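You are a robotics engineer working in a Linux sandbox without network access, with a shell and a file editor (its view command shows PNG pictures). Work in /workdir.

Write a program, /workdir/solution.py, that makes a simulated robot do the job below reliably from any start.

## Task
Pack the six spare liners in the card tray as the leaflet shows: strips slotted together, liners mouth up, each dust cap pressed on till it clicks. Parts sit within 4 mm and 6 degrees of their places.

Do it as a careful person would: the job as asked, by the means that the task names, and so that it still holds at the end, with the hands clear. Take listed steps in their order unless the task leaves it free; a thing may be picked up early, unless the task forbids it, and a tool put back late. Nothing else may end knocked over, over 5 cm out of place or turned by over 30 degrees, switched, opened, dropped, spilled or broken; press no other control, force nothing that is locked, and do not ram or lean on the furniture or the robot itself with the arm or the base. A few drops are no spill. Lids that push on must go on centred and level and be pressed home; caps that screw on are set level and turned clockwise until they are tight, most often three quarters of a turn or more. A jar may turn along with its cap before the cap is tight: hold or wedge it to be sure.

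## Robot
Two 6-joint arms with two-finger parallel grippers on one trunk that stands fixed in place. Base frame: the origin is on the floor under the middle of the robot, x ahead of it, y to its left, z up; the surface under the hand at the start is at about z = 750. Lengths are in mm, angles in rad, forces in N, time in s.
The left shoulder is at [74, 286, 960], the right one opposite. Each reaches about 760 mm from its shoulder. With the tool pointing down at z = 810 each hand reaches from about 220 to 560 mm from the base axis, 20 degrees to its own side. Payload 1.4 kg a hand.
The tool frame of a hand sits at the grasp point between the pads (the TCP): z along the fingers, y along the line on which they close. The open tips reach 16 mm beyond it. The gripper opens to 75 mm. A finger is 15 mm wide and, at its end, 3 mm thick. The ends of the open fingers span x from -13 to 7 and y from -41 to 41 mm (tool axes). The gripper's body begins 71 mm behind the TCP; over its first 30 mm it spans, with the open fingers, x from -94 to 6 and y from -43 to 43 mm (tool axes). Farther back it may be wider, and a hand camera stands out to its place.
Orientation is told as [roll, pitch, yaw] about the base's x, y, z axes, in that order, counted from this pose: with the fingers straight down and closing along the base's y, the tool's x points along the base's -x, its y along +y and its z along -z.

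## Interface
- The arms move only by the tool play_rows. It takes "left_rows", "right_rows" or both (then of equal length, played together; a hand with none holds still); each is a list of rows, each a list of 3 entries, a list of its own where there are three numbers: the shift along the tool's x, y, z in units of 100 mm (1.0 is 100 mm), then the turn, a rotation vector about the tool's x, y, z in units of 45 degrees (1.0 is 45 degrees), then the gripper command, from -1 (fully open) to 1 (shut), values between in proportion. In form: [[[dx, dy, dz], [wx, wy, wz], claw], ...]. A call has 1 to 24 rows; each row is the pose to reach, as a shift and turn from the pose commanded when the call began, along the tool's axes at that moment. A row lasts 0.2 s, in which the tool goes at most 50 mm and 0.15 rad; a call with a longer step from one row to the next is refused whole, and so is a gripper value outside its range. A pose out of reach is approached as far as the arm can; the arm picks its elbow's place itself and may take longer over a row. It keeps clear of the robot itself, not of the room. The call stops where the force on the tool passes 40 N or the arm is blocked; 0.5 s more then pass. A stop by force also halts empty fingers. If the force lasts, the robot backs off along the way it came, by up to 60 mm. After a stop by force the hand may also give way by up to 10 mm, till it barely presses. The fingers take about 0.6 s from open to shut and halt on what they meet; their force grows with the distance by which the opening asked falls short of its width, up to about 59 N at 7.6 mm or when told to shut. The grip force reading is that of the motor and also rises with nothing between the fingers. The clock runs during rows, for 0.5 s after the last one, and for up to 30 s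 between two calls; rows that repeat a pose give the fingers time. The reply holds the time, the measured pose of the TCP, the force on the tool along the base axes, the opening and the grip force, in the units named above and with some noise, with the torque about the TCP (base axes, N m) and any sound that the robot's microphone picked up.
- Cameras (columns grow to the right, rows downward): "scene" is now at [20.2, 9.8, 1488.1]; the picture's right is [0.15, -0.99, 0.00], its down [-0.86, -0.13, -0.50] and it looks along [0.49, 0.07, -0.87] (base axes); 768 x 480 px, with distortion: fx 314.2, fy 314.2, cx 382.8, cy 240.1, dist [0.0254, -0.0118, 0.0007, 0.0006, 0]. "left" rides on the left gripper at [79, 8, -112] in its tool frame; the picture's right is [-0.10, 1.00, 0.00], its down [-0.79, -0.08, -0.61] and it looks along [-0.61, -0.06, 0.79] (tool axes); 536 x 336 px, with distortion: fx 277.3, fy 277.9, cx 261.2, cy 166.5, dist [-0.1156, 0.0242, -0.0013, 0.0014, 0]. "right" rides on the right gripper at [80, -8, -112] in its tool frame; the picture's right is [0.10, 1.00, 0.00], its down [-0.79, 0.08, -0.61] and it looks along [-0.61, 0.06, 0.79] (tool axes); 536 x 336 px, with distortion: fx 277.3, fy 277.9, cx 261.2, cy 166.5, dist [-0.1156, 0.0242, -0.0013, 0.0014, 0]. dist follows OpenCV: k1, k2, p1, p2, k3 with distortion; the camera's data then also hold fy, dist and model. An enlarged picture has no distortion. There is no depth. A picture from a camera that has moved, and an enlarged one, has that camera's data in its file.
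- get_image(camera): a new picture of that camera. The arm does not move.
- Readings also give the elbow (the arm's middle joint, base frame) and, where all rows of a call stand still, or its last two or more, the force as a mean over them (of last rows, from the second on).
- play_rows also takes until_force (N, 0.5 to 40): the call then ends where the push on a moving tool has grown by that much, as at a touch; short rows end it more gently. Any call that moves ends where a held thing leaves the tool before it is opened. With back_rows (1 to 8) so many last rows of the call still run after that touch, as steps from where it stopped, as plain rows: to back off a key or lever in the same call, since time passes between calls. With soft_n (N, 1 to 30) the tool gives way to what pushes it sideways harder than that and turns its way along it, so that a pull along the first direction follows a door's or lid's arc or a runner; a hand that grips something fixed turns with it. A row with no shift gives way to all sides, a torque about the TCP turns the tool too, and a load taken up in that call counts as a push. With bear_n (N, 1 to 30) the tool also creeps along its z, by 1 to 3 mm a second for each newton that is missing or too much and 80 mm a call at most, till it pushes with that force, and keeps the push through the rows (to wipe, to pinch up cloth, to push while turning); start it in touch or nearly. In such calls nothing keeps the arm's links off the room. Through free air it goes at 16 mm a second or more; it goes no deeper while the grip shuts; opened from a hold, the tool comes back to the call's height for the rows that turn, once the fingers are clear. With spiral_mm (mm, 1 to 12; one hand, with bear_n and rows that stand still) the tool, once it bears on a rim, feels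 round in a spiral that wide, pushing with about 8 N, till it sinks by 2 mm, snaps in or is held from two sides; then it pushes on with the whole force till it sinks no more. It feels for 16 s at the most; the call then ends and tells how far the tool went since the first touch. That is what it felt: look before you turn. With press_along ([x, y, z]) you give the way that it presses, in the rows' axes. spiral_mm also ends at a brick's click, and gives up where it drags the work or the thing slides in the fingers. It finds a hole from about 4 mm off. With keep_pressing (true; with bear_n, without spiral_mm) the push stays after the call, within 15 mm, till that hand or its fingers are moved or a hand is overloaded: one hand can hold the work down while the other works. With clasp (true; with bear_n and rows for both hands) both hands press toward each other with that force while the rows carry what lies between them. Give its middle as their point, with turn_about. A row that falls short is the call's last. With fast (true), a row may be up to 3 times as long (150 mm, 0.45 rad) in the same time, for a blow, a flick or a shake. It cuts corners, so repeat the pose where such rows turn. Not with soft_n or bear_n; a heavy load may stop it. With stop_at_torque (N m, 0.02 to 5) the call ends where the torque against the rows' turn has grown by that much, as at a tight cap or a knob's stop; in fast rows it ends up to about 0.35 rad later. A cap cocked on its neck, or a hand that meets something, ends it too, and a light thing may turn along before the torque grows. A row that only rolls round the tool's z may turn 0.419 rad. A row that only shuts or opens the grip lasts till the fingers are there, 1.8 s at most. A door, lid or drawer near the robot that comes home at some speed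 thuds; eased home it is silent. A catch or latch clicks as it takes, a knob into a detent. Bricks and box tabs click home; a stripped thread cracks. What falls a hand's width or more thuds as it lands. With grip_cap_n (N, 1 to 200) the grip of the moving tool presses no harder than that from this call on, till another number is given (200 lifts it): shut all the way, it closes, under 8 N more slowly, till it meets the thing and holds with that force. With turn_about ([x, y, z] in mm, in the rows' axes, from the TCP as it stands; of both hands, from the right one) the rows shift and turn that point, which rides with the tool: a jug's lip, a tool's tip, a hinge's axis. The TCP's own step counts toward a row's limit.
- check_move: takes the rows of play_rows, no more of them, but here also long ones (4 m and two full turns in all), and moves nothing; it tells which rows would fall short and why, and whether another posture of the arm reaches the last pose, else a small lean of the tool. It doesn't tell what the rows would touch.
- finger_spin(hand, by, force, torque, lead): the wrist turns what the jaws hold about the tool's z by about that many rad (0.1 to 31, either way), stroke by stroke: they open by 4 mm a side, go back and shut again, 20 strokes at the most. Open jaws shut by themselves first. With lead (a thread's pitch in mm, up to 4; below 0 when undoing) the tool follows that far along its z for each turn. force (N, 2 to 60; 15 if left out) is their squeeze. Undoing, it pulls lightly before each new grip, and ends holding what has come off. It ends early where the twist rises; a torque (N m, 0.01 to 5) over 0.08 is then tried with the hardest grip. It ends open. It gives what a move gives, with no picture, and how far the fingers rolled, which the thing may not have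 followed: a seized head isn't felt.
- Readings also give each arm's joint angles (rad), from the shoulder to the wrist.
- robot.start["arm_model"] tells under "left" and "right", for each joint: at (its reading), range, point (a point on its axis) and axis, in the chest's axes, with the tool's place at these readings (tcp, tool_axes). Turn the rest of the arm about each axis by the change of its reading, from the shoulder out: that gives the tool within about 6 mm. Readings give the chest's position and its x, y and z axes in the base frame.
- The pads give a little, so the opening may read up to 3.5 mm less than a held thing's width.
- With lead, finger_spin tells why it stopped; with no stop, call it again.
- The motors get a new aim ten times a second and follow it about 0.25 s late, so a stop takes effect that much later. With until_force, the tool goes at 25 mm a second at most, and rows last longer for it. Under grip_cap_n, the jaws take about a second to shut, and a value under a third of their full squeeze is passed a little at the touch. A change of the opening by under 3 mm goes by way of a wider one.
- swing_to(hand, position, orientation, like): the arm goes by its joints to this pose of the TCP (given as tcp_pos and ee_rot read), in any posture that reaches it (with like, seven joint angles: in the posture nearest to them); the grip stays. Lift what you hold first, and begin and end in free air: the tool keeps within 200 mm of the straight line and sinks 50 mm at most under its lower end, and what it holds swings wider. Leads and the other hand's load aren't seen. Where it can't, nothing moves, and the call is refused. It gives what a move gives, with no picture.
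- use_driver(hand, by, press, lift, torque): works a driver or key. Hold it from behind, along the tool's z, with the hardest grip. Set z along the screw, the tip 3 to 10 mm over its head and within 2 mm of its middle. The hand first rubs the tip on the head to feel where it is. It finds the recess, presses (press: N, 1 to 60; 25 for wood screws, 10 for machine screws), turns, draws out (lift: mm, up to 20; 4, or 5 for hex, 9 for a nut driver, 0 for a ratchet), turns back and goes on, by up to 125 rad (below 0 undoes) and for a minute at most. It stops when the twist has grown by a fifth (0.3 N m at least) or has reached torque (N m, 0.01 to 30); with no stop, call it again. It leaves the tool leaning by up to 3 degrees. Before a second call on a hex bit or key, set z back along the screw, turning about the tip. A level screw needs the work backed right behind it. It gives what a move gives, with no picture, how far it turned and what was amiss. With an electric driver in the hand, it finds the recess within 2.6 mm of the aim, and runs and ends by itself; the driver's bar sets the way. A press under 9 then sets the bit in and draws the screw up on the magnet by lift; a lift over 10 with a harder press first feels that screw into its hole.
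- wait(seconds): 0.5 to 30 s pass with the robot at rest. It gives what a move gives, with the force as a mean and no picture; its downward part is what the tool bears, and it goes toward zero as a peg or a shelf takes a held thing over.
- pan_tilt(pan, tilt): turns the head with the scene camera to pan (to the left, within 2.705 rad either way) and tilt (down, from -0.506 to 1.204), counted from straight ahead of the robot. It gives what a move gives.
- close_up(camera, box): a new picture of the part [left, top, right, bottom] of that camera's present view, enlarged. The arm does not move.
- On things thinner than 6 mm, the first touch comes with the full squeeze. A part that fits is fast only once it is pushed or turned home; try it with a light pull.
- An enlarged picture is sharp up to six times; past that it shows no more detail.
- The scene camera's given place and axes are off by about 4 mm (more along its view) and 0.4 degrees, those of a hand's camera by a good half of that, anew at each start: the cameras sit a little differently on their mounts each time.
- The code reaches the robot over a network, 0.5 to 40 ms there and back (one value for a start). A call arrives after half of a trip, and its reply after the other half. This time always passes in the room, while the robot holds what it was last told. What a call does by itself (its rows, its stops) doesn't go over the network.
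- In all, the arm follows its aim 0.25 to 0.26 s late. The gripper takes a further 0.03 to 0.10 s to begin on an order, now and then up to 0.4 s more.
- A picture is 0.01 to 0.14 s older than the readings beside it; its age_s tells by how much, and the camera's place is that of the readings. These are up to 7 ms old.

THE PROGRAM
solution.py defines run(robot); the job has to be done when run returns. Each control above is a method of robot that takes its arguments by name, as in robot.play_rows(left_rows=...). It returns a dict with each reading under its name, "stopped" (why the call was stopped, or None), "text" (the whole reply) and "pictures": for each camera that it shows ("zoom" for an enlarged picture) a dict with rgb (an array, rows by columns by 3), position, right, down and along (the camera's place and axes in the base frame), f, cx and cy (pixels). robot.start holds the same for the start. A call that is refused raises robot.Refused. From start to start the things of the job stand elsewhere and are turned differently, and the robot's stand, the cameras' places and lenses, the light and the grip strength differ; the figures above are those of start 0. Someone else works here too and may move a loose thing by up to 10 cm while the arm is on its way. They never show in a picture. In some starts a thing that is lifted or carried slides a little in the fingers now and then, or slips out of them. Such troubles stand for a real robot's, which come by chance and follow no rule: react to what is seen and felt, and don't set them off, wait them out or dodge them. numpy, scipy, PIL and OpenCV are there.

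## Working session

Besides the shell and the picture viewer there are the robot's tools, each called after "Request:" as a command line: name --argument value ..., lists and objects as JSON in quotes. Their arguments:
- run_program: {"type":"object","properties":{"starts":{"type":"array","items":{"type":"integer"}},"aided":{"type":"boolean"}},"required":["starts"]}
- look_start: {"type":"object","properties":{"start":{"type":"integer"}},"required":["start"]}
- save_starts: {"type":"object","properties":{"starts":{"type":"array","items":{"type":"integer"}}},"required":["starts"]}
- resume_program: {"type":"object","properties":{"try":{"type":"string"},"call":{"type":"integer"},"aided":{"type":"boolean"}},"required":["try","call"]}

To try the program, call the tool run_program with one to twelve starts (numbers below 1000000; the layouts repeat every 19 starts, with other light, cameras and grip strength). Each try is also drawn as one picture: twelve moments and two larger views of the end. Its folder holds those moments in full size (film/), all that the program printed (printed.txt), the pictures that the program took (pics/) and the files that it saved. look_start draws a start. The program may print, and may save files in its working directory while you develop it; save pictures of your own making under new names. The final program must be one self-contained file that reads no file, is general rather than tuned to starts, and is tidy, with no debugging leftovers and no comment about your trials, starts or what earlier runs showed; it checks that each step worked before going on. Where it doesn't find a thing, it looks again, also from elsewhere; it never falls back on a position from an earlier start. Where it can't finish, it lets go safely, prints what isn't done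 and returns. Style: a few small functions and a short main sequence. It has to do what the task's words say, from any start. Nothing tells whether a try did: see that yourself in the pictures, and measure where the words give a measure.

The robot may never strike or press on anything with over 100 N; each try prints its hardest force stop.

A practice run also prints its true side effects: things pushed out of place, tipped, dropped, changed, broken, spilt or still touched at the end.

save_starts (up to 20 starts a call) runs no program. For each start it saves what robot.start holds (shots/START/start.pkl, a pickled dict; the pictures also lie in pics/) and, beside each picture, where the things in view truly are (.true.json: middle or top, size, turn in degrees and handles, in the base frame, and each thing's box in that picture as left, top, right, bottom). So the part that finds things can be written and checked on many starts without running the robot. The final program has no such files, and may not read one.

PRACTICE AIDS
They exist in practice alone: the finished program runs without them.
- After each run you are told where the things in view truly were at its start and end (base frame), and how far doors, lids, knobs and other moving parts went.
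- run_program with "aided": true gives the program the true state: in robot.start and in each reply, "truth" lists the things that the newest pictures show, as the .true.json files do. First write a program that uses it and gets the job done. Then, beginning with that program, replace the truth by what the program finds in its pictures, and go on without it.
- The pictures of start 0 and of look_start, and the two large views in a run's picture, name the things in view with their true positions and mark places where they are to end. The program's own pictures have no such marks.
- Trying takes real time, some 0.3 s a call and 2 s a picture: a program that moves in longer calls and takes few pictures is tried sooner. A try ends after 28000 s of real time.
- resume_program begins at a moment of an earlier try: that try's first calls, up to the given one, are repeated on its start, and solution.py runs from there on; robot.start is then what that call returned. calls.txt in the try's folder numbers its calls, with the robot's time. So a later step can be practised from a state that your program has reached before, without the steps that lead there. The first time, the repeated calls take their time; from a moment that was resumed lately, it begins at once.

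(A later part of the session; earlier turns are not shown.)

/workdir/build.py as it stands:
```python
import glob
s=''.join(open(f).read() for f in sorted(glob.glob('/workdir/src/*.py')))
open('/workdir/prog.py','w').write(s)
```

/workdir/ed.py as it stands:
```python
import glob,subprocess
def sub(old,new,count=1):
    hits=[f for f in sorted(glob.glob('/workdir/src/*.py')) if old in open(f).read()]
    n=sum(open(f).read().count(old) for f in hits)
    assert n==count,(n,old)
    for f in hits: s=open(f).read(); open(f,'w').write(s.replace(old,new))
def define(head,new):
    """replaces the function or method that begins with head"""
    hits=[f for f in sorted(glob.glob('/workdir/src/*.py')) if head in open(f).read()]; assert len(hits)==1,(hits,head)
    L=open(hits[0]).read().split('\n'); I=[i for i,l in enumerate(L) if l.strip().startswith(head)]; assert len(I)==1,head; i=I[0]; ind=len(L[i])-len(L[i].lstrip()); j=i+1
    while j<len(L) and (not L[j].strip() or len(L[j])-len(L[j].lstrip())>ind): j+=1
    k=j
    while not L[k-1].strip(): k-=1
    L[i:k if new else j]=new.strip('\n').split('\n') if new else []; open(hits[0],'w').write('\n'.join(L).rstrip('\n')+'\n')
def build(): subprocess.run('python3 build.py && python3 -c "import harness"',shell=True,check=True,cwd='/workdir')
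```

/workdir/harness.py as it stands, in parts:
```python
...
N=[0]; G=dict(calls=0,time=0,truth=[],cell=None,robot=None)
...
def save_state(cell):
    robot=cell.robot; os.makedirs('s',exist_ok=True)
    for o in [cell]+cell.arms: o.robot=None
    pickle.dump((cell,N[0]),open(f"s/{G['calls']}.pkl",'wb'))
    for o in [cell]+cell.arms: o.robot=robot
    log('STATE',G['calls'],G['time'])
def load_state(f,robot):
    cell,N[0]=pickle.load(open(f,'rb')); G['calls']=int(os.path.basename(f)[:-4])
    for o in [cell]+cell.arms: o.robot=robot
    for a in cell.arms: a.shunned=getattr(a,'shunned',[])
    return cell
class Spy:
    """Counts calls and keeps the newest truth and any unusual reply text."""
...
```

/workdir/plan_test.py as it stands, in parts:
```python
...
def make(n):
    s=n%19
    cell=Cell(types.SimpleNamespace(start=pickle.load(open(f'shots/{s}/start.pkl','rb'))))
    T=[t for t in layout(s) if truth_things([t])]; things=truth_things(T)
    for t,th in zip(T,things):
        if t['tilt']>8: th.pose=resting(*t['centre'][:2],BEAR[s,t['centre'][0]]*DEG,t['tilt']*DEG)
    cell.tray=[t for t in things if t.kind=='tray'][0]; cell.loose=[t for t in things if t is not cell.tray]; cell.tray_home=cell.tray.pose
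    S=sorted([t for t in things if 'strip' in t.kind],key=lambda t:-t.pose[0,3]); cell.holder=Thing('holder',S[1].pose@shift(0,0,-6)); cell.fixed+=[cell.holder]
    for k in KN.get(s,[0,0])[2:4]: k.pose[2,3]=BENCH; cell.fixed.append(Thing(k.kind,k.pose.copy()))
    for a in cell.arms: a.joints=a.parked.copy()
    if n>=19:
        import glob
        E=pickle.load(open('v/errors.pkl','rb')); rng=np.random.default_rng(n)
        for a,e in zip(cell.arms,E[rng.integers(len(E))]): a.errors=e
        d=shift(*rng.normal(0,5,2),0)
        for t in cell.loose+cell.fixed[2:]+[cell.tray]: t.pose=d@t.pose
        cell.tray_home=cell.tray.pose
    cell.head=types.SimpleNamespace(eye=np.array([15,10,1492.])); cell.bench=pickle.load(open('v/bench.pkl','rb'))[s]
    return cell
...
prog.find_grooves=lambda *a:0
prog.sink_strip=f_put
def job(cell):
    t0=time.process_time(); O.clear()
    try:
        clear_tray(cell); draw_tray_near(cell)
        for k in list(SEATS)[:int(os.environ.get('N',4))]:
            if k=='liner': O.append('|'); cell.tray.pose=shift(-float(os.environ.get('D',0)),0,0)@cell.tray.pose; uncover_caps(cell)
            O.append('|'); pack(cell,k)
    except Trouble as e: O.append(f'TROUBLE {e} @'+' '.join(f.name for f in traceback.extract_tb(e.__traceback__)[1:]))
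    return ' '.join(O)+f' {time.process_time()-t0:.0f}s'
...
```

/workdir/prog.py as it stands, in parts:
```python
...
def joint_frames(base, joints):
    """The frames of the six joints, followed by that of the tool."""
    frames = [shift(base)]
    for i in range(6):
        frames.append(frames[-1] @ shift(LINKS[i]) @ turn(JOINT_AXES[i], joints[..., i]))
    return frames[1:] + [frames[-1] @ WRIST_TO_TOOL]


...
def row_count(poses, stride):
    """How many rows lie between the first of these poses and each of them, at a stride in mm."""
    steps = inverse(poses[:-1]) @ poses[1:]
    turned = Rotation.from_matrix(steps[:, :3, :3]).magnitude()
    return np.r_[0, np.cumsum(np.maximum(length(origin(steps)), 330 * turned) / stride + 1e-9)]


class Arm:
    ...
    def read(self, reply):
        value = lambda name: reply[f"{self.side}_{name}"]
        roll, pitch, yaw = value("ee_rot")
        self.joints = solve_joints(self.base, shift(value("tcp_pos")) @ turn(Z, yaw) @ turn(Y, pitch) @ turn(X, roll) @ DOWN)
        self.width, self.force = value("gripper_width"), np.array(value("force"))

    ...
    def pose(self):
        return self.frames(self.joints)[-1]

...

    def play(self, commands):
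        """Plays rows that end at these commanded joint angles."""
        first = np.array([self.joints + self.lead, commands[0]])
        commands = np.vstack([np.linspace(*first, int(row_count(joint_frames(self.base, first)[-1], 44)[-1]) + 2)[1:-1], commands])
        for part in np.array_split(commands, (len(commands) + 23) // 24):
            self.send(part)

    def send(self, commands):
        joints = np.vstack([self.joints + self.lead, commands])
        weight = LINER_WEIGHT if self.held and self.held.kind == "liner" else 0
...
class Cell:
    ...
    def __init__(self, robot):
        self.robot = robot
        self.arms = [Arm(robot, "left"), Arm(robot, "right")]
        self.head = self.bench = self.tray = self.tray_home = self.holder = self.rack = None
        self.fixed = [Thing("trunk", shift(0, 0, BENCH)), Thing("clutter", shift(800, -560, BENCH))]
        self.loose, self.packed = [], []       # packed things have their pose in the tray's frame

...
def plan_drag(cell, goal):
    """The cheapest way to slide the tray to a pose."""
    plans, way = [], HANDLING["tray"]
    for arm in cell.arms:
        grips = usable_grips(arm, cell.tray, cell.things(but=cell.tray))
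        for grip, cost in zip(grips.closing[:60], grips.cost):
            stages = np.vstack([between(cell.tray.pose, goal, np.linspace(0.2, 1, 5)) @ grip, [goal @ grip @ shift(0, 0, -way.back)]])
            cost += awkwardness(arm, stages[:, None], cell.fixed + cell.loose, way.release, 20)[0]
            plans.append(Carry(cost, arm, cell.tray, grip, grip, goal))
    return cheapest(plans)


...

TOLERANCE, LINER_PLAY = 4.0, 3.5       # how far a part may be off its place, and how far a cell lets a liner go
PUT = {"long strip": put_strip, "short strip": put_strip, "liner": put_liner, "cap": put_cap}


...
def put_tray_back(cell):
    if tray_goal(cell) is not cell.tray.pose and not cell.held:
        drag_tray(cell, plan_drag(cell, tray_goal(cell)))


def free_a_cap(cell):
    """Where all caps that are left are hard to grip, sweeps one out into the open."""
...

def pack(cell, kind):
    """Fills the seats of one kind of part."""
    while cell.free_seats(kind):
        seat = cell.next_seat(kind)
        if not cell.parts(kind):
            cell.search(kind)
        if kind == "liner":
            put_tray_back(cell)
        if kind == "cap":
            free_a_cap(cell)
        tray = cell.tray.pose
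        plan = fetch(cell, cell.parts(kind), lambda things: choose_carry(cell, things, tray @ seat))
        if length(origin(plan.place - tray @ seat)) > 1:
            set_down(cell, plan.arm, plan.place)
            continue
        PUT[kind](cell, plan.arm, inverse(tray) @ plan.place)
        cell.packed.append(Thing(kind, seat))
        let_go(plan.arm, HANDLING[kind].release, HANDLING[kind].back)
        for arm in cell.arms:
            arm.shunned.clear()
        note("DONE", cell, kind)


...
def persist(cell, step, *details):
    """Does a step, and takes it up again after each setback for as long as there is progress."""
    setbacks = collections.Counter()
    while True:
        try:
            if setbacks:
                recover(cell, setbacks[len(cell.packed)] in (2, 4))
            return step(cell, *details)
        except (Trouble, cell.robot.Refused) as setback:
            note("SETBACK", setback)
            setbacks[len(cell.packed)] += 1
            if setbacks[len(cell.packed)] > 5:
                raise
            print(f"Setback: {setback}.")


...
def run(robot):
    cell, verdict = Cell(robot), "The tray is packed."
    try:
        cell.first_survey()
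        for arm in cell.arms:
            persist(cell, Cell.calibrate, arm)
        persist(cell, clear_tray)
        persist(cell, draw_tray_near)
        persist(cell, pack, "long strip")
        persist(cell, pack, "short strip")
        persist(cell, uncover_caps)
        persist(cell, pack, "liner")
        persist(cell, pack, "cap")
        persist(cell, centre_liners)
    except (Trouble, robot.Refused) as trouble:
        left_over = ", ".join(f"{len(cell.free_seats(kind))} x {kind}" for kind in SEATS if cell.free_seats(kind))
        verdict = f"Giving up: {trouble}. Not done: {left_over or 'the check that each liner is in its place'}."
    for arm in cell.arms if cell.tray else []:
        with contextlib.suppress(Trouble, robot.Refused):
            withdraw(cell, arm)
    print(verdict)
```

```bash
cd /workdir && cat > t.py <<'EOF'
from ed import *
define("def play(self, commands)", '''
    def play(self, commands):
        """Plays rows that end at these commanded joint angles, with more rows between those that are far apart."""
        path = np.vstack([self.joints + self.lead, commands])
        extra = np.diff(row_count(joint_frames(self.base, path)[-1], 44)).astype(int)
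        commands = np.vstack([np.linspace(a, b, count + 2)[1:] for a, b, count in zip(path, path[1:], extra)])
        for part in np.array_split(commands, (len(commands) + 23) // 24):
            self.send(part)
''')
sub('''        if kind == "liner":
            put_tray_back(cell)
        if kind == "cap":
            free_a_cap(cell)
''','''        PREPARE[kind](cell)
''')
sub('''def pack(cell, kind):''','''PREPARE = {"long strip": draw_tray_near, "short strip": draw_tray_near, "liner": put_tray_back, "cap": free_a_cap}
PUT = {"long strip": put_strip, "short strip": put_strip, "liner": put_liner, "cap": put_cap}


def pack(cell, kind):''')
sub('''how far a cell lets a liner go
PUT = {"long strip": put_strip, "short strip": put_strip, "liner": put_liner, "cap": put_cap}
''','''how far a cell lets a liner go
''')
sub('''        persist(cell, draw_tray_near)
''','')
sub('''    plans, way = [], HANDLING["tray"]
    for arm in cell.arms:
''','''    plans, way = [], HANDLING["tray"]
    for arm in (arm for arm in cell.arms if not arm.held):
''')
sub('''"""The cheapest way to slide the tray to a pose."""''','''"""The cheapest way for a free hand to slide the tray to a pose."""''')
build()
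EOF
python3 t.py && sed -i 's/^prog.sink_strip=f_put/def f_sink(cell,arm,seat):\n    f_put(cell,arm,seat); cell.tray.pose=shift(*RNG.normal(0,float(os.environ.get("S",0)),2),0)@cell.tray.pose\nRNG=np.random.default_rng(1); prog.sink_strip=f_sink/; s/clear_tray(cell); draw_tray_near(cell)/clear_tray(cell)/' plan_test.py && time S=6 N=2 timeout 570 python3 plan_test.py $(seq 19 75) | cut -c1-260
```

```text
19: | r0.6/20s3,0a0q-0.6 | r0.8/20s0,0a30q-0.0 r0.8/20s0,0a30q-0.3 20s
20: | TRAYl4.9[-40,-60] r3.1/45s5,0a0q-0.9 | r1.1/40s0,0a30q-0.3 r1.2/30s0,0a30q-0.7 19s
21: | TRAYl4.7[-60,-60] r7.8/45s5,6a0q-0.9 | r1.0/35s0,0a30q-0.4 r1.6/25s3,0a30q-0.7 17s
22: | r0.0/20s0,0a0q-0.5 | r0.9/30s0,0a-30q0.1 r0.8/20s0,0a30q-0.2 28s
23: | TRAYl5.0[-40,0] r32.8/50s12,12a65q-1.0 REGRIP[ 490. -150.]0.4[50. 35.] | r1.9/40s3,0a30q-0.7 r9.5/60s5,2a-30q-1.0 REGRIP[ 490. -120.]1.2[60. 25.] 15s
24: | TRAYl4.3[-60,-40] r0.6/20s3,0a0q-0.6 | r1.3/15s0,0a30q0.0 r0.8/20s0,0a-30q-0.3 28s
25: | r0.6/20s3,0a0q-0.6 | r1.4/40s0,0a-30q-0.0 r0.8/20s0,0a-30q-0.3 27s
26: | r0.0/25s0,0a0q-0.5 | r0.8/25s0,0a30q0.2 r0.8/25s0,0a-30q-0.1 30s
27: | r11.0/45s6,8a0q-0.9 | r0.8/25s0,0a-30q-0.4 r1.8/30s3,0a-30q-0.7 18s
28: | TRAYl5.0[20,-20] r0.4/40s0,0a0q-0.2 | r0.9/25s0,0a30q0.3 r0.8/25s0,0a30q0.0 35s
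29: l2.2/20f>l290,-70 | r0.5/35s0,0a0q-0.5 | r0.8/25s0,0a30q0.1 r0.8/25s0,0a30q-0.2 35s
30: | TRAYl4.8[-20,-40] r0.2/35s0,0a0q-0.6 | r1.0/35s0,0a30q0.1 r0.8/25s0,0a30q-0.2 21s
31: | TRAYl4.1[-20,-20] r6.3/30s5,4a0q-0.9 | r1.0/35s0,0a-30q-0.3 r1.3/25s0,0a-30q-0.7 16s
32: | r0.0/15s0,0a0q-0.2 | r0.8/20s0,0a-30q0.3 r0.8/20s0,0a-30q0.0 25s
33: | r2.3/45s5,0a0q-0.8 | r1.1/35s0,0a30q-0.2 r1.0/30s0,0a30q-0.7 16s
34: | TRAYl4.3[-40,-20] r0.1/30s0,0a0q-0.5 | r0.8/25s0,0a30q0.1 r0.8/25s0,0a30q-0.1 27s
35: | r0.2/15s0,0a0q-0.6 | r0.8/20s0,0a30q0.1 r0.8/20s0,0a30q-0.2 21s
36: | TRAYl4.3[-40,-20] r0.6/35s0,0a0q-0.7 | r0.8/30s0,0a30q0.0 r0.8/25s0,0a30q-0.3 25s
37: | TRAYl4.8[-60,-20] r1.7/30s5,0a0q-0.8 | r0.8/25s0,0a30q-0.2 r0.8/25s0,0a30q-0.6 22s
38: | r0.6/20s3,0a0q-0.6 | r0.8/20s0,0a30q-0.0 r0.8/20s0,0a30q-0.3 24s
39: | TRAYl4.6[-40,-60] r2.2/40s5,0a0q-0.8 | r1.0/35s0,0a30q-0.2 r0.9/25s0,0a30q-0.6 25s
40: | TRAYl4.6[-60,-60] r2.7/40s5,0a0q-0.9 | r1.0/35s0,0a30q-0.2 r1.1/35s0,0a-30q-0.7 19s
41: | r0.5/25s0,0a0q-0.7 | r1.0/35s0,0a-30q0.0 r0.8/25s0,0a-30q-0.3 26s
42: | TRAYl4.9[-20,0] r14.6/60s5,6a0q-1.0 REGRIP[ 460. -180.]0.7[60. 35.] | r1.1/40s0,0a30q-0.5 r2.7/45s5,0a30q-0.8 16s
43: | TRAYl4.3[-60,-20] r0.7/20s3,0a0q-0.6 | r1.1/20s0,0a30q-0.0 r0.8/15s0,0a-30q-0.4 27s
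44: | r0.2/20s0,0a0q-0.6 | r1.3/35s0,0a30q-0.3 r0.8/20s0,0a-30q0.1 28s
45: | r0.1/25s0,0a0q-0.6 | r0.8/30s0,0a30q0.1 r0.8/25s0,0a30q-0.2 25s
46: | r10.5/40s6,8a0q-0.8 | r0.8/25s0,0a-30q-0.4 r1.6/25s3,0a-30q-0.7 17s
47: | TRAYl4.2[0,-20] r0.0/25s0,0a0q-0.2 | r1.3/25s0,0a30q0.4 r0.8/25s0,0a-30q0.1 30s
48: l2.1/20f>l390,-90 | TRAYl4.3[-20,-40] r1.2/25s5,0a0q-0.7 | r0.8/25s0,0a30q-0.1 r0.8/25s0,0a30q-0.4 31s
49: | TRAYl4.9[-20,-40] r0.3/35s0,0a0q-0.6 | r1.1/40s0,0a30q0.1 r0.8/25s0,0a30q-0.2 28s
50: | TRAYl4.2[-20,-20] r8.0/30s5,6a0q-0.9 | r1.0/35s0,0a-30q-0.3 r1.4/25s3,0a-30q-0.6 19s
51: | r0.0/15s0,0a0q-0.3 | r0.8/20s0,0a-30q0.3 r0.8/25s0,0a30q0.1 28s
52: | r2.2/45s5,0a0q-0.8 | r1.1/40s0,0a30q-0.2 r0.9/30s0,0a30q-0.7 20s
53: | TRAYl4.2[-40,-20] r0.1/25s0,0a0q-0.6 | r0.8/25s0,0a30q0.1 r0.8/25s0,0a30q-0.2 27s
54: | r0.6/20s3,0a0q-0.5 | r0.8/20s0,0a30q0.0 r0.8/20s0,0a30q-0.3 20s
55: | r1.1/35s0,0a0q-0.4 | r1.0/35s0,0a30q0.2 r0.8/25s0,0a30q-0.1 27s
56: | TRAYl5.2[-60,-20] r7.7/45s5,6a0q-0.8 | r1.0/35s0,0a30q-0.3 r1.5/25s3,0a30q-0.6 20s
57: | r0.1/15s0,0a0q-0.6 | r0.8/20s0,0a30q0.1 r0.8/20s0,0a30q-0.2 26s
58: | TRAYl4.5[-40,-60] r5.8/45s5,4a0q-0.9 | r0.9/30s0,0a30q-0.3 r1.4/25s3,0a30q-0.6 21s
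59: | TRAYl5.1[-60,-60] r6.6/45s5,4a0q-1.0 | r1.1/40s0,0a30q-0.3 r1.6/30s3,0a30q-0.7 17s
60: | r0.0/25s0,0a0q-0.5 | r1.0/35s0,0a-30q0.1 r0.8/20s0,0a-30q-0.2 26s
61: | TRAYl4.7[-40,0] r26.3/60s9,11a65q-1.0 REGRIP[ 490. -150.]0.7[60. 35.] | r1.6/35s3,0a30q-0.6 r6.9/45s5,4a30q-0.9 14s
62: | TRAYl4.2[-20,-40] r0.0/20s0,0a0q-0.5 | r1.0/35s0,0a-30q0.1 r0.8/20s0,0a-30q-0.2 29s
63: | r0.6/20s3,0a0q-0.6 | r1.4/40s0,0a-30q-0.0 r0.8/20s0,0a-30q-0.3 28s
64: | r0.7/30s3,0a0q-0.5 | r0.8/25s0,0a30q0.0 r0.8/25s0,0a30q-0.3 25s
65: | r2.0/30s5,0a0q-0.8 | r0.8/25s0,0a-30q-0.2 r0.9/25s0,0a-30q-0.6 20s
real	9m30.014s
user	0m0.483s
sys	0m0.067s
```

```bash
cd /workdir && grep -lE 'slipped|thud' runs/*/log.txt runs/*/printed.txt 2>/dev/null | head -30; grep -hE 'slipped|thud' runs/04[5-9]*/log.txt runs/05*/log.txt runs/05*/printed.txt | ./lg 150 | head -20; ls runs | wc -l
```

```text
runs/026_start16/log.txt
runs/030_start16/log.txt
runs/033_start1/log.txt
runs/026_start16/printed.txt
runs/030_start16/printed.txt
128
```

```bash
cd /workdir && grep -E 'left the tool|leaves the tool|slip' runs/*/log.txt runs/052*/printed.txt | cut -c1-210 | head -30; cat runs/052*/printed.txt | head; grep -h '   !' runs/05*/log.txt | sed 's/^ *! [0-9]* //' | sed 's/[0-9.]\+/N/g' | sort | uniq -c | sort -rn | head
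```

```text
runs/026_start16/log.txt:SETBACK #227 t457 the liner slipped out of the fingers @ fetch pick_up
runs/026_start16/log.txt:   ! 273 stopped in row 9 (left hand): the held thing left the tool; the commanded pose is now the measured one
runs/026_start16/log.txt:SETBACK #273 t548 the left arm stopped in row 9 (left hand): the held thing left the tool; the commanded pose is now the measured one @ put_liner travel follow drive play
runs/030_start16/log.txt:SETBACK #288 t568 the liner slipped out of the fingers @ fetch pick_up
runs/033_start4/log.txt:   ! 92 stopped in row 9 (right hand): the held thing left the tool; the commanded pose is now the measured one
runs/033_start4/log.txt:SETBACK #92 t216 the right arm stopped in row 9 (right hand): the held thing left the tool; the commanded pose is now the measured one @ fetch pick_up line_to follow drive play send
runs/035_start23/log.txt:   ! 48 stopped in row 12 (right hand): the held thing left the tool; the commanded pose is now the measured one
runs/035_start23/log.txt:T TROUBLE the right arm stopped in row 12 (right hand): the held thing left the tool; the commanded pose is now the measured one
runs/035_start4/log.txt:   ! 48 stopped in row 13 (right hand): the held thing left the tool; the commanded pose is now the measured one
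runs/035_start4/log.txt:T TROUBLE the right arm stopped in row 13 (right hand): the held thing left the tool; the commanded pose is now the measured one
runs/035_start42/log.txt:   ! 50 stopped in row 10 (right hand): the held thing left the tool; the commanded pose is now the measured one
runs/035_start42/log.txt:T TROUBLE the right arm stopped in row 10 (right hand): the held thing left the tool; the commanded pose is now the measured one
runs/035_start61/log.txt:   ! 47 stopped in row 11 (right hand): the held thing left the tool; the commanded pose is now the measured one
runs/035_start61/log.txt:T TROUBLE the right arm stopped in row 11 (right hand): the held thing left the tool; the commanded pose is now the measured one
runs/052_start58/printed.txt:Setback: the left arm stopped in row 11 (left hand): the held thing left the tool; the commanded pose is now the measured one.
Setback: the left arm stopped in row 11 (left hand): the held thing left the tool; the commanded pose is now the measured one.
The tray is packed.
The tray is packed.
     87 heard: snap
      6 right hand out of reach, approached as far as the arm can: row N (row N: the arm would meet the robot's body; short by N mm and N rad)
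      1 stopped in row N (right hand): the arm was blocked; the commanded pose is now the measured one
```

```bash
cd /workdir && cat > t.py <<'EOF'
from ed import *
sub('''        self.robot = robot
        self.arms = [''','''        self.robot, self.mishaps = robot, (Trouble, robot.Refused, ValueError)      # the last from a fit with no solution
        self.arms = [''')
sub('except (Trouble, cell.robot.Refused) as setback','except cell.mishaps as setback')
sub('except (Trouble, robot.Refused) as trouble','except cell.mishaps as trouble')
sub('contextlib.suppress(Trouble, robot.Refused)','contextlib.suppress(*cell.mishaps)')
build()
EOF
python3 t.py && python3 - <<'EOF'
s=open('/workdir/harness.py').read()
s=s.replace("""    for o in [cell]+cell.arms: o.robot=None
    pickle.dump((cell,N[0]),open(f"s/{G['calls']}.pkl",'wb'))
""","""    for o in [cell]+cell.arms: o.robot=None
    m,cell.mishaps=cell.mishaps,None
    pickle.dump((cell,N[0]),open(f"s/{G['calls']}.pkl",'wb')); cell.mishaps=m
""").replace("""    for a in cell.arms: a.shunned=getattr(a,'shunned',[])
""","""    for a in cell.arms: a.shunned=getattr(a,'shunned',[])
    cell.mishaps=(Trouble,ValueError)+((robot.Refused,) if robot else ())
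""")
open('/workdir/harness.py','w').write(s)
s=open('/workdir/plan_test.py').read().replace("types.SimpleNamespace(start=","types.SimpleNamespace(Refused=KeyError,start=")
open('/workdir/plan_test.py','w').write(s)
EOF
cd /workdir && cat solution.py | head; cat > t.py <<'EOF'
from harness import *
import types
cell=load_state('runs/055_start88/s/102.pkl',None)
arm=cell.arms[1]; sent=[]
arm.send=lambda c: sent.append(c)
q=arm.joints+arm.lead
arm.play(np.array([q,q+.01,q+[.3,0,0,0,0,0],q+[.3,0,0,0,0,0]])); print((sent[0]-q).round(3).tolist())
EOF
python3 t.py
```

```text
import sys; sys.path.insert(0,'/workdir')
from harness import *
def run(robot): whole(robot)
[[0.0, 0.0, 0.0, 0.0, 0.0, 0.0], [0.01, 0.01, 0.01, 0.01, 0.01, 0.01], [0.083, 0.008, 0.008, 0.007, 0.008, 0.007], [0.155, 0.005, 0.005, 0.005, 0.005, 0.005], [0.228, 0.002, 0.003, 0.003, 0.003, 0.003], [0.3, 0.0, 0.0, 0.0, 0.0, 0.0], [0.3, 0.0, 0.0, 0.0, 0.0, 0.0]]
```

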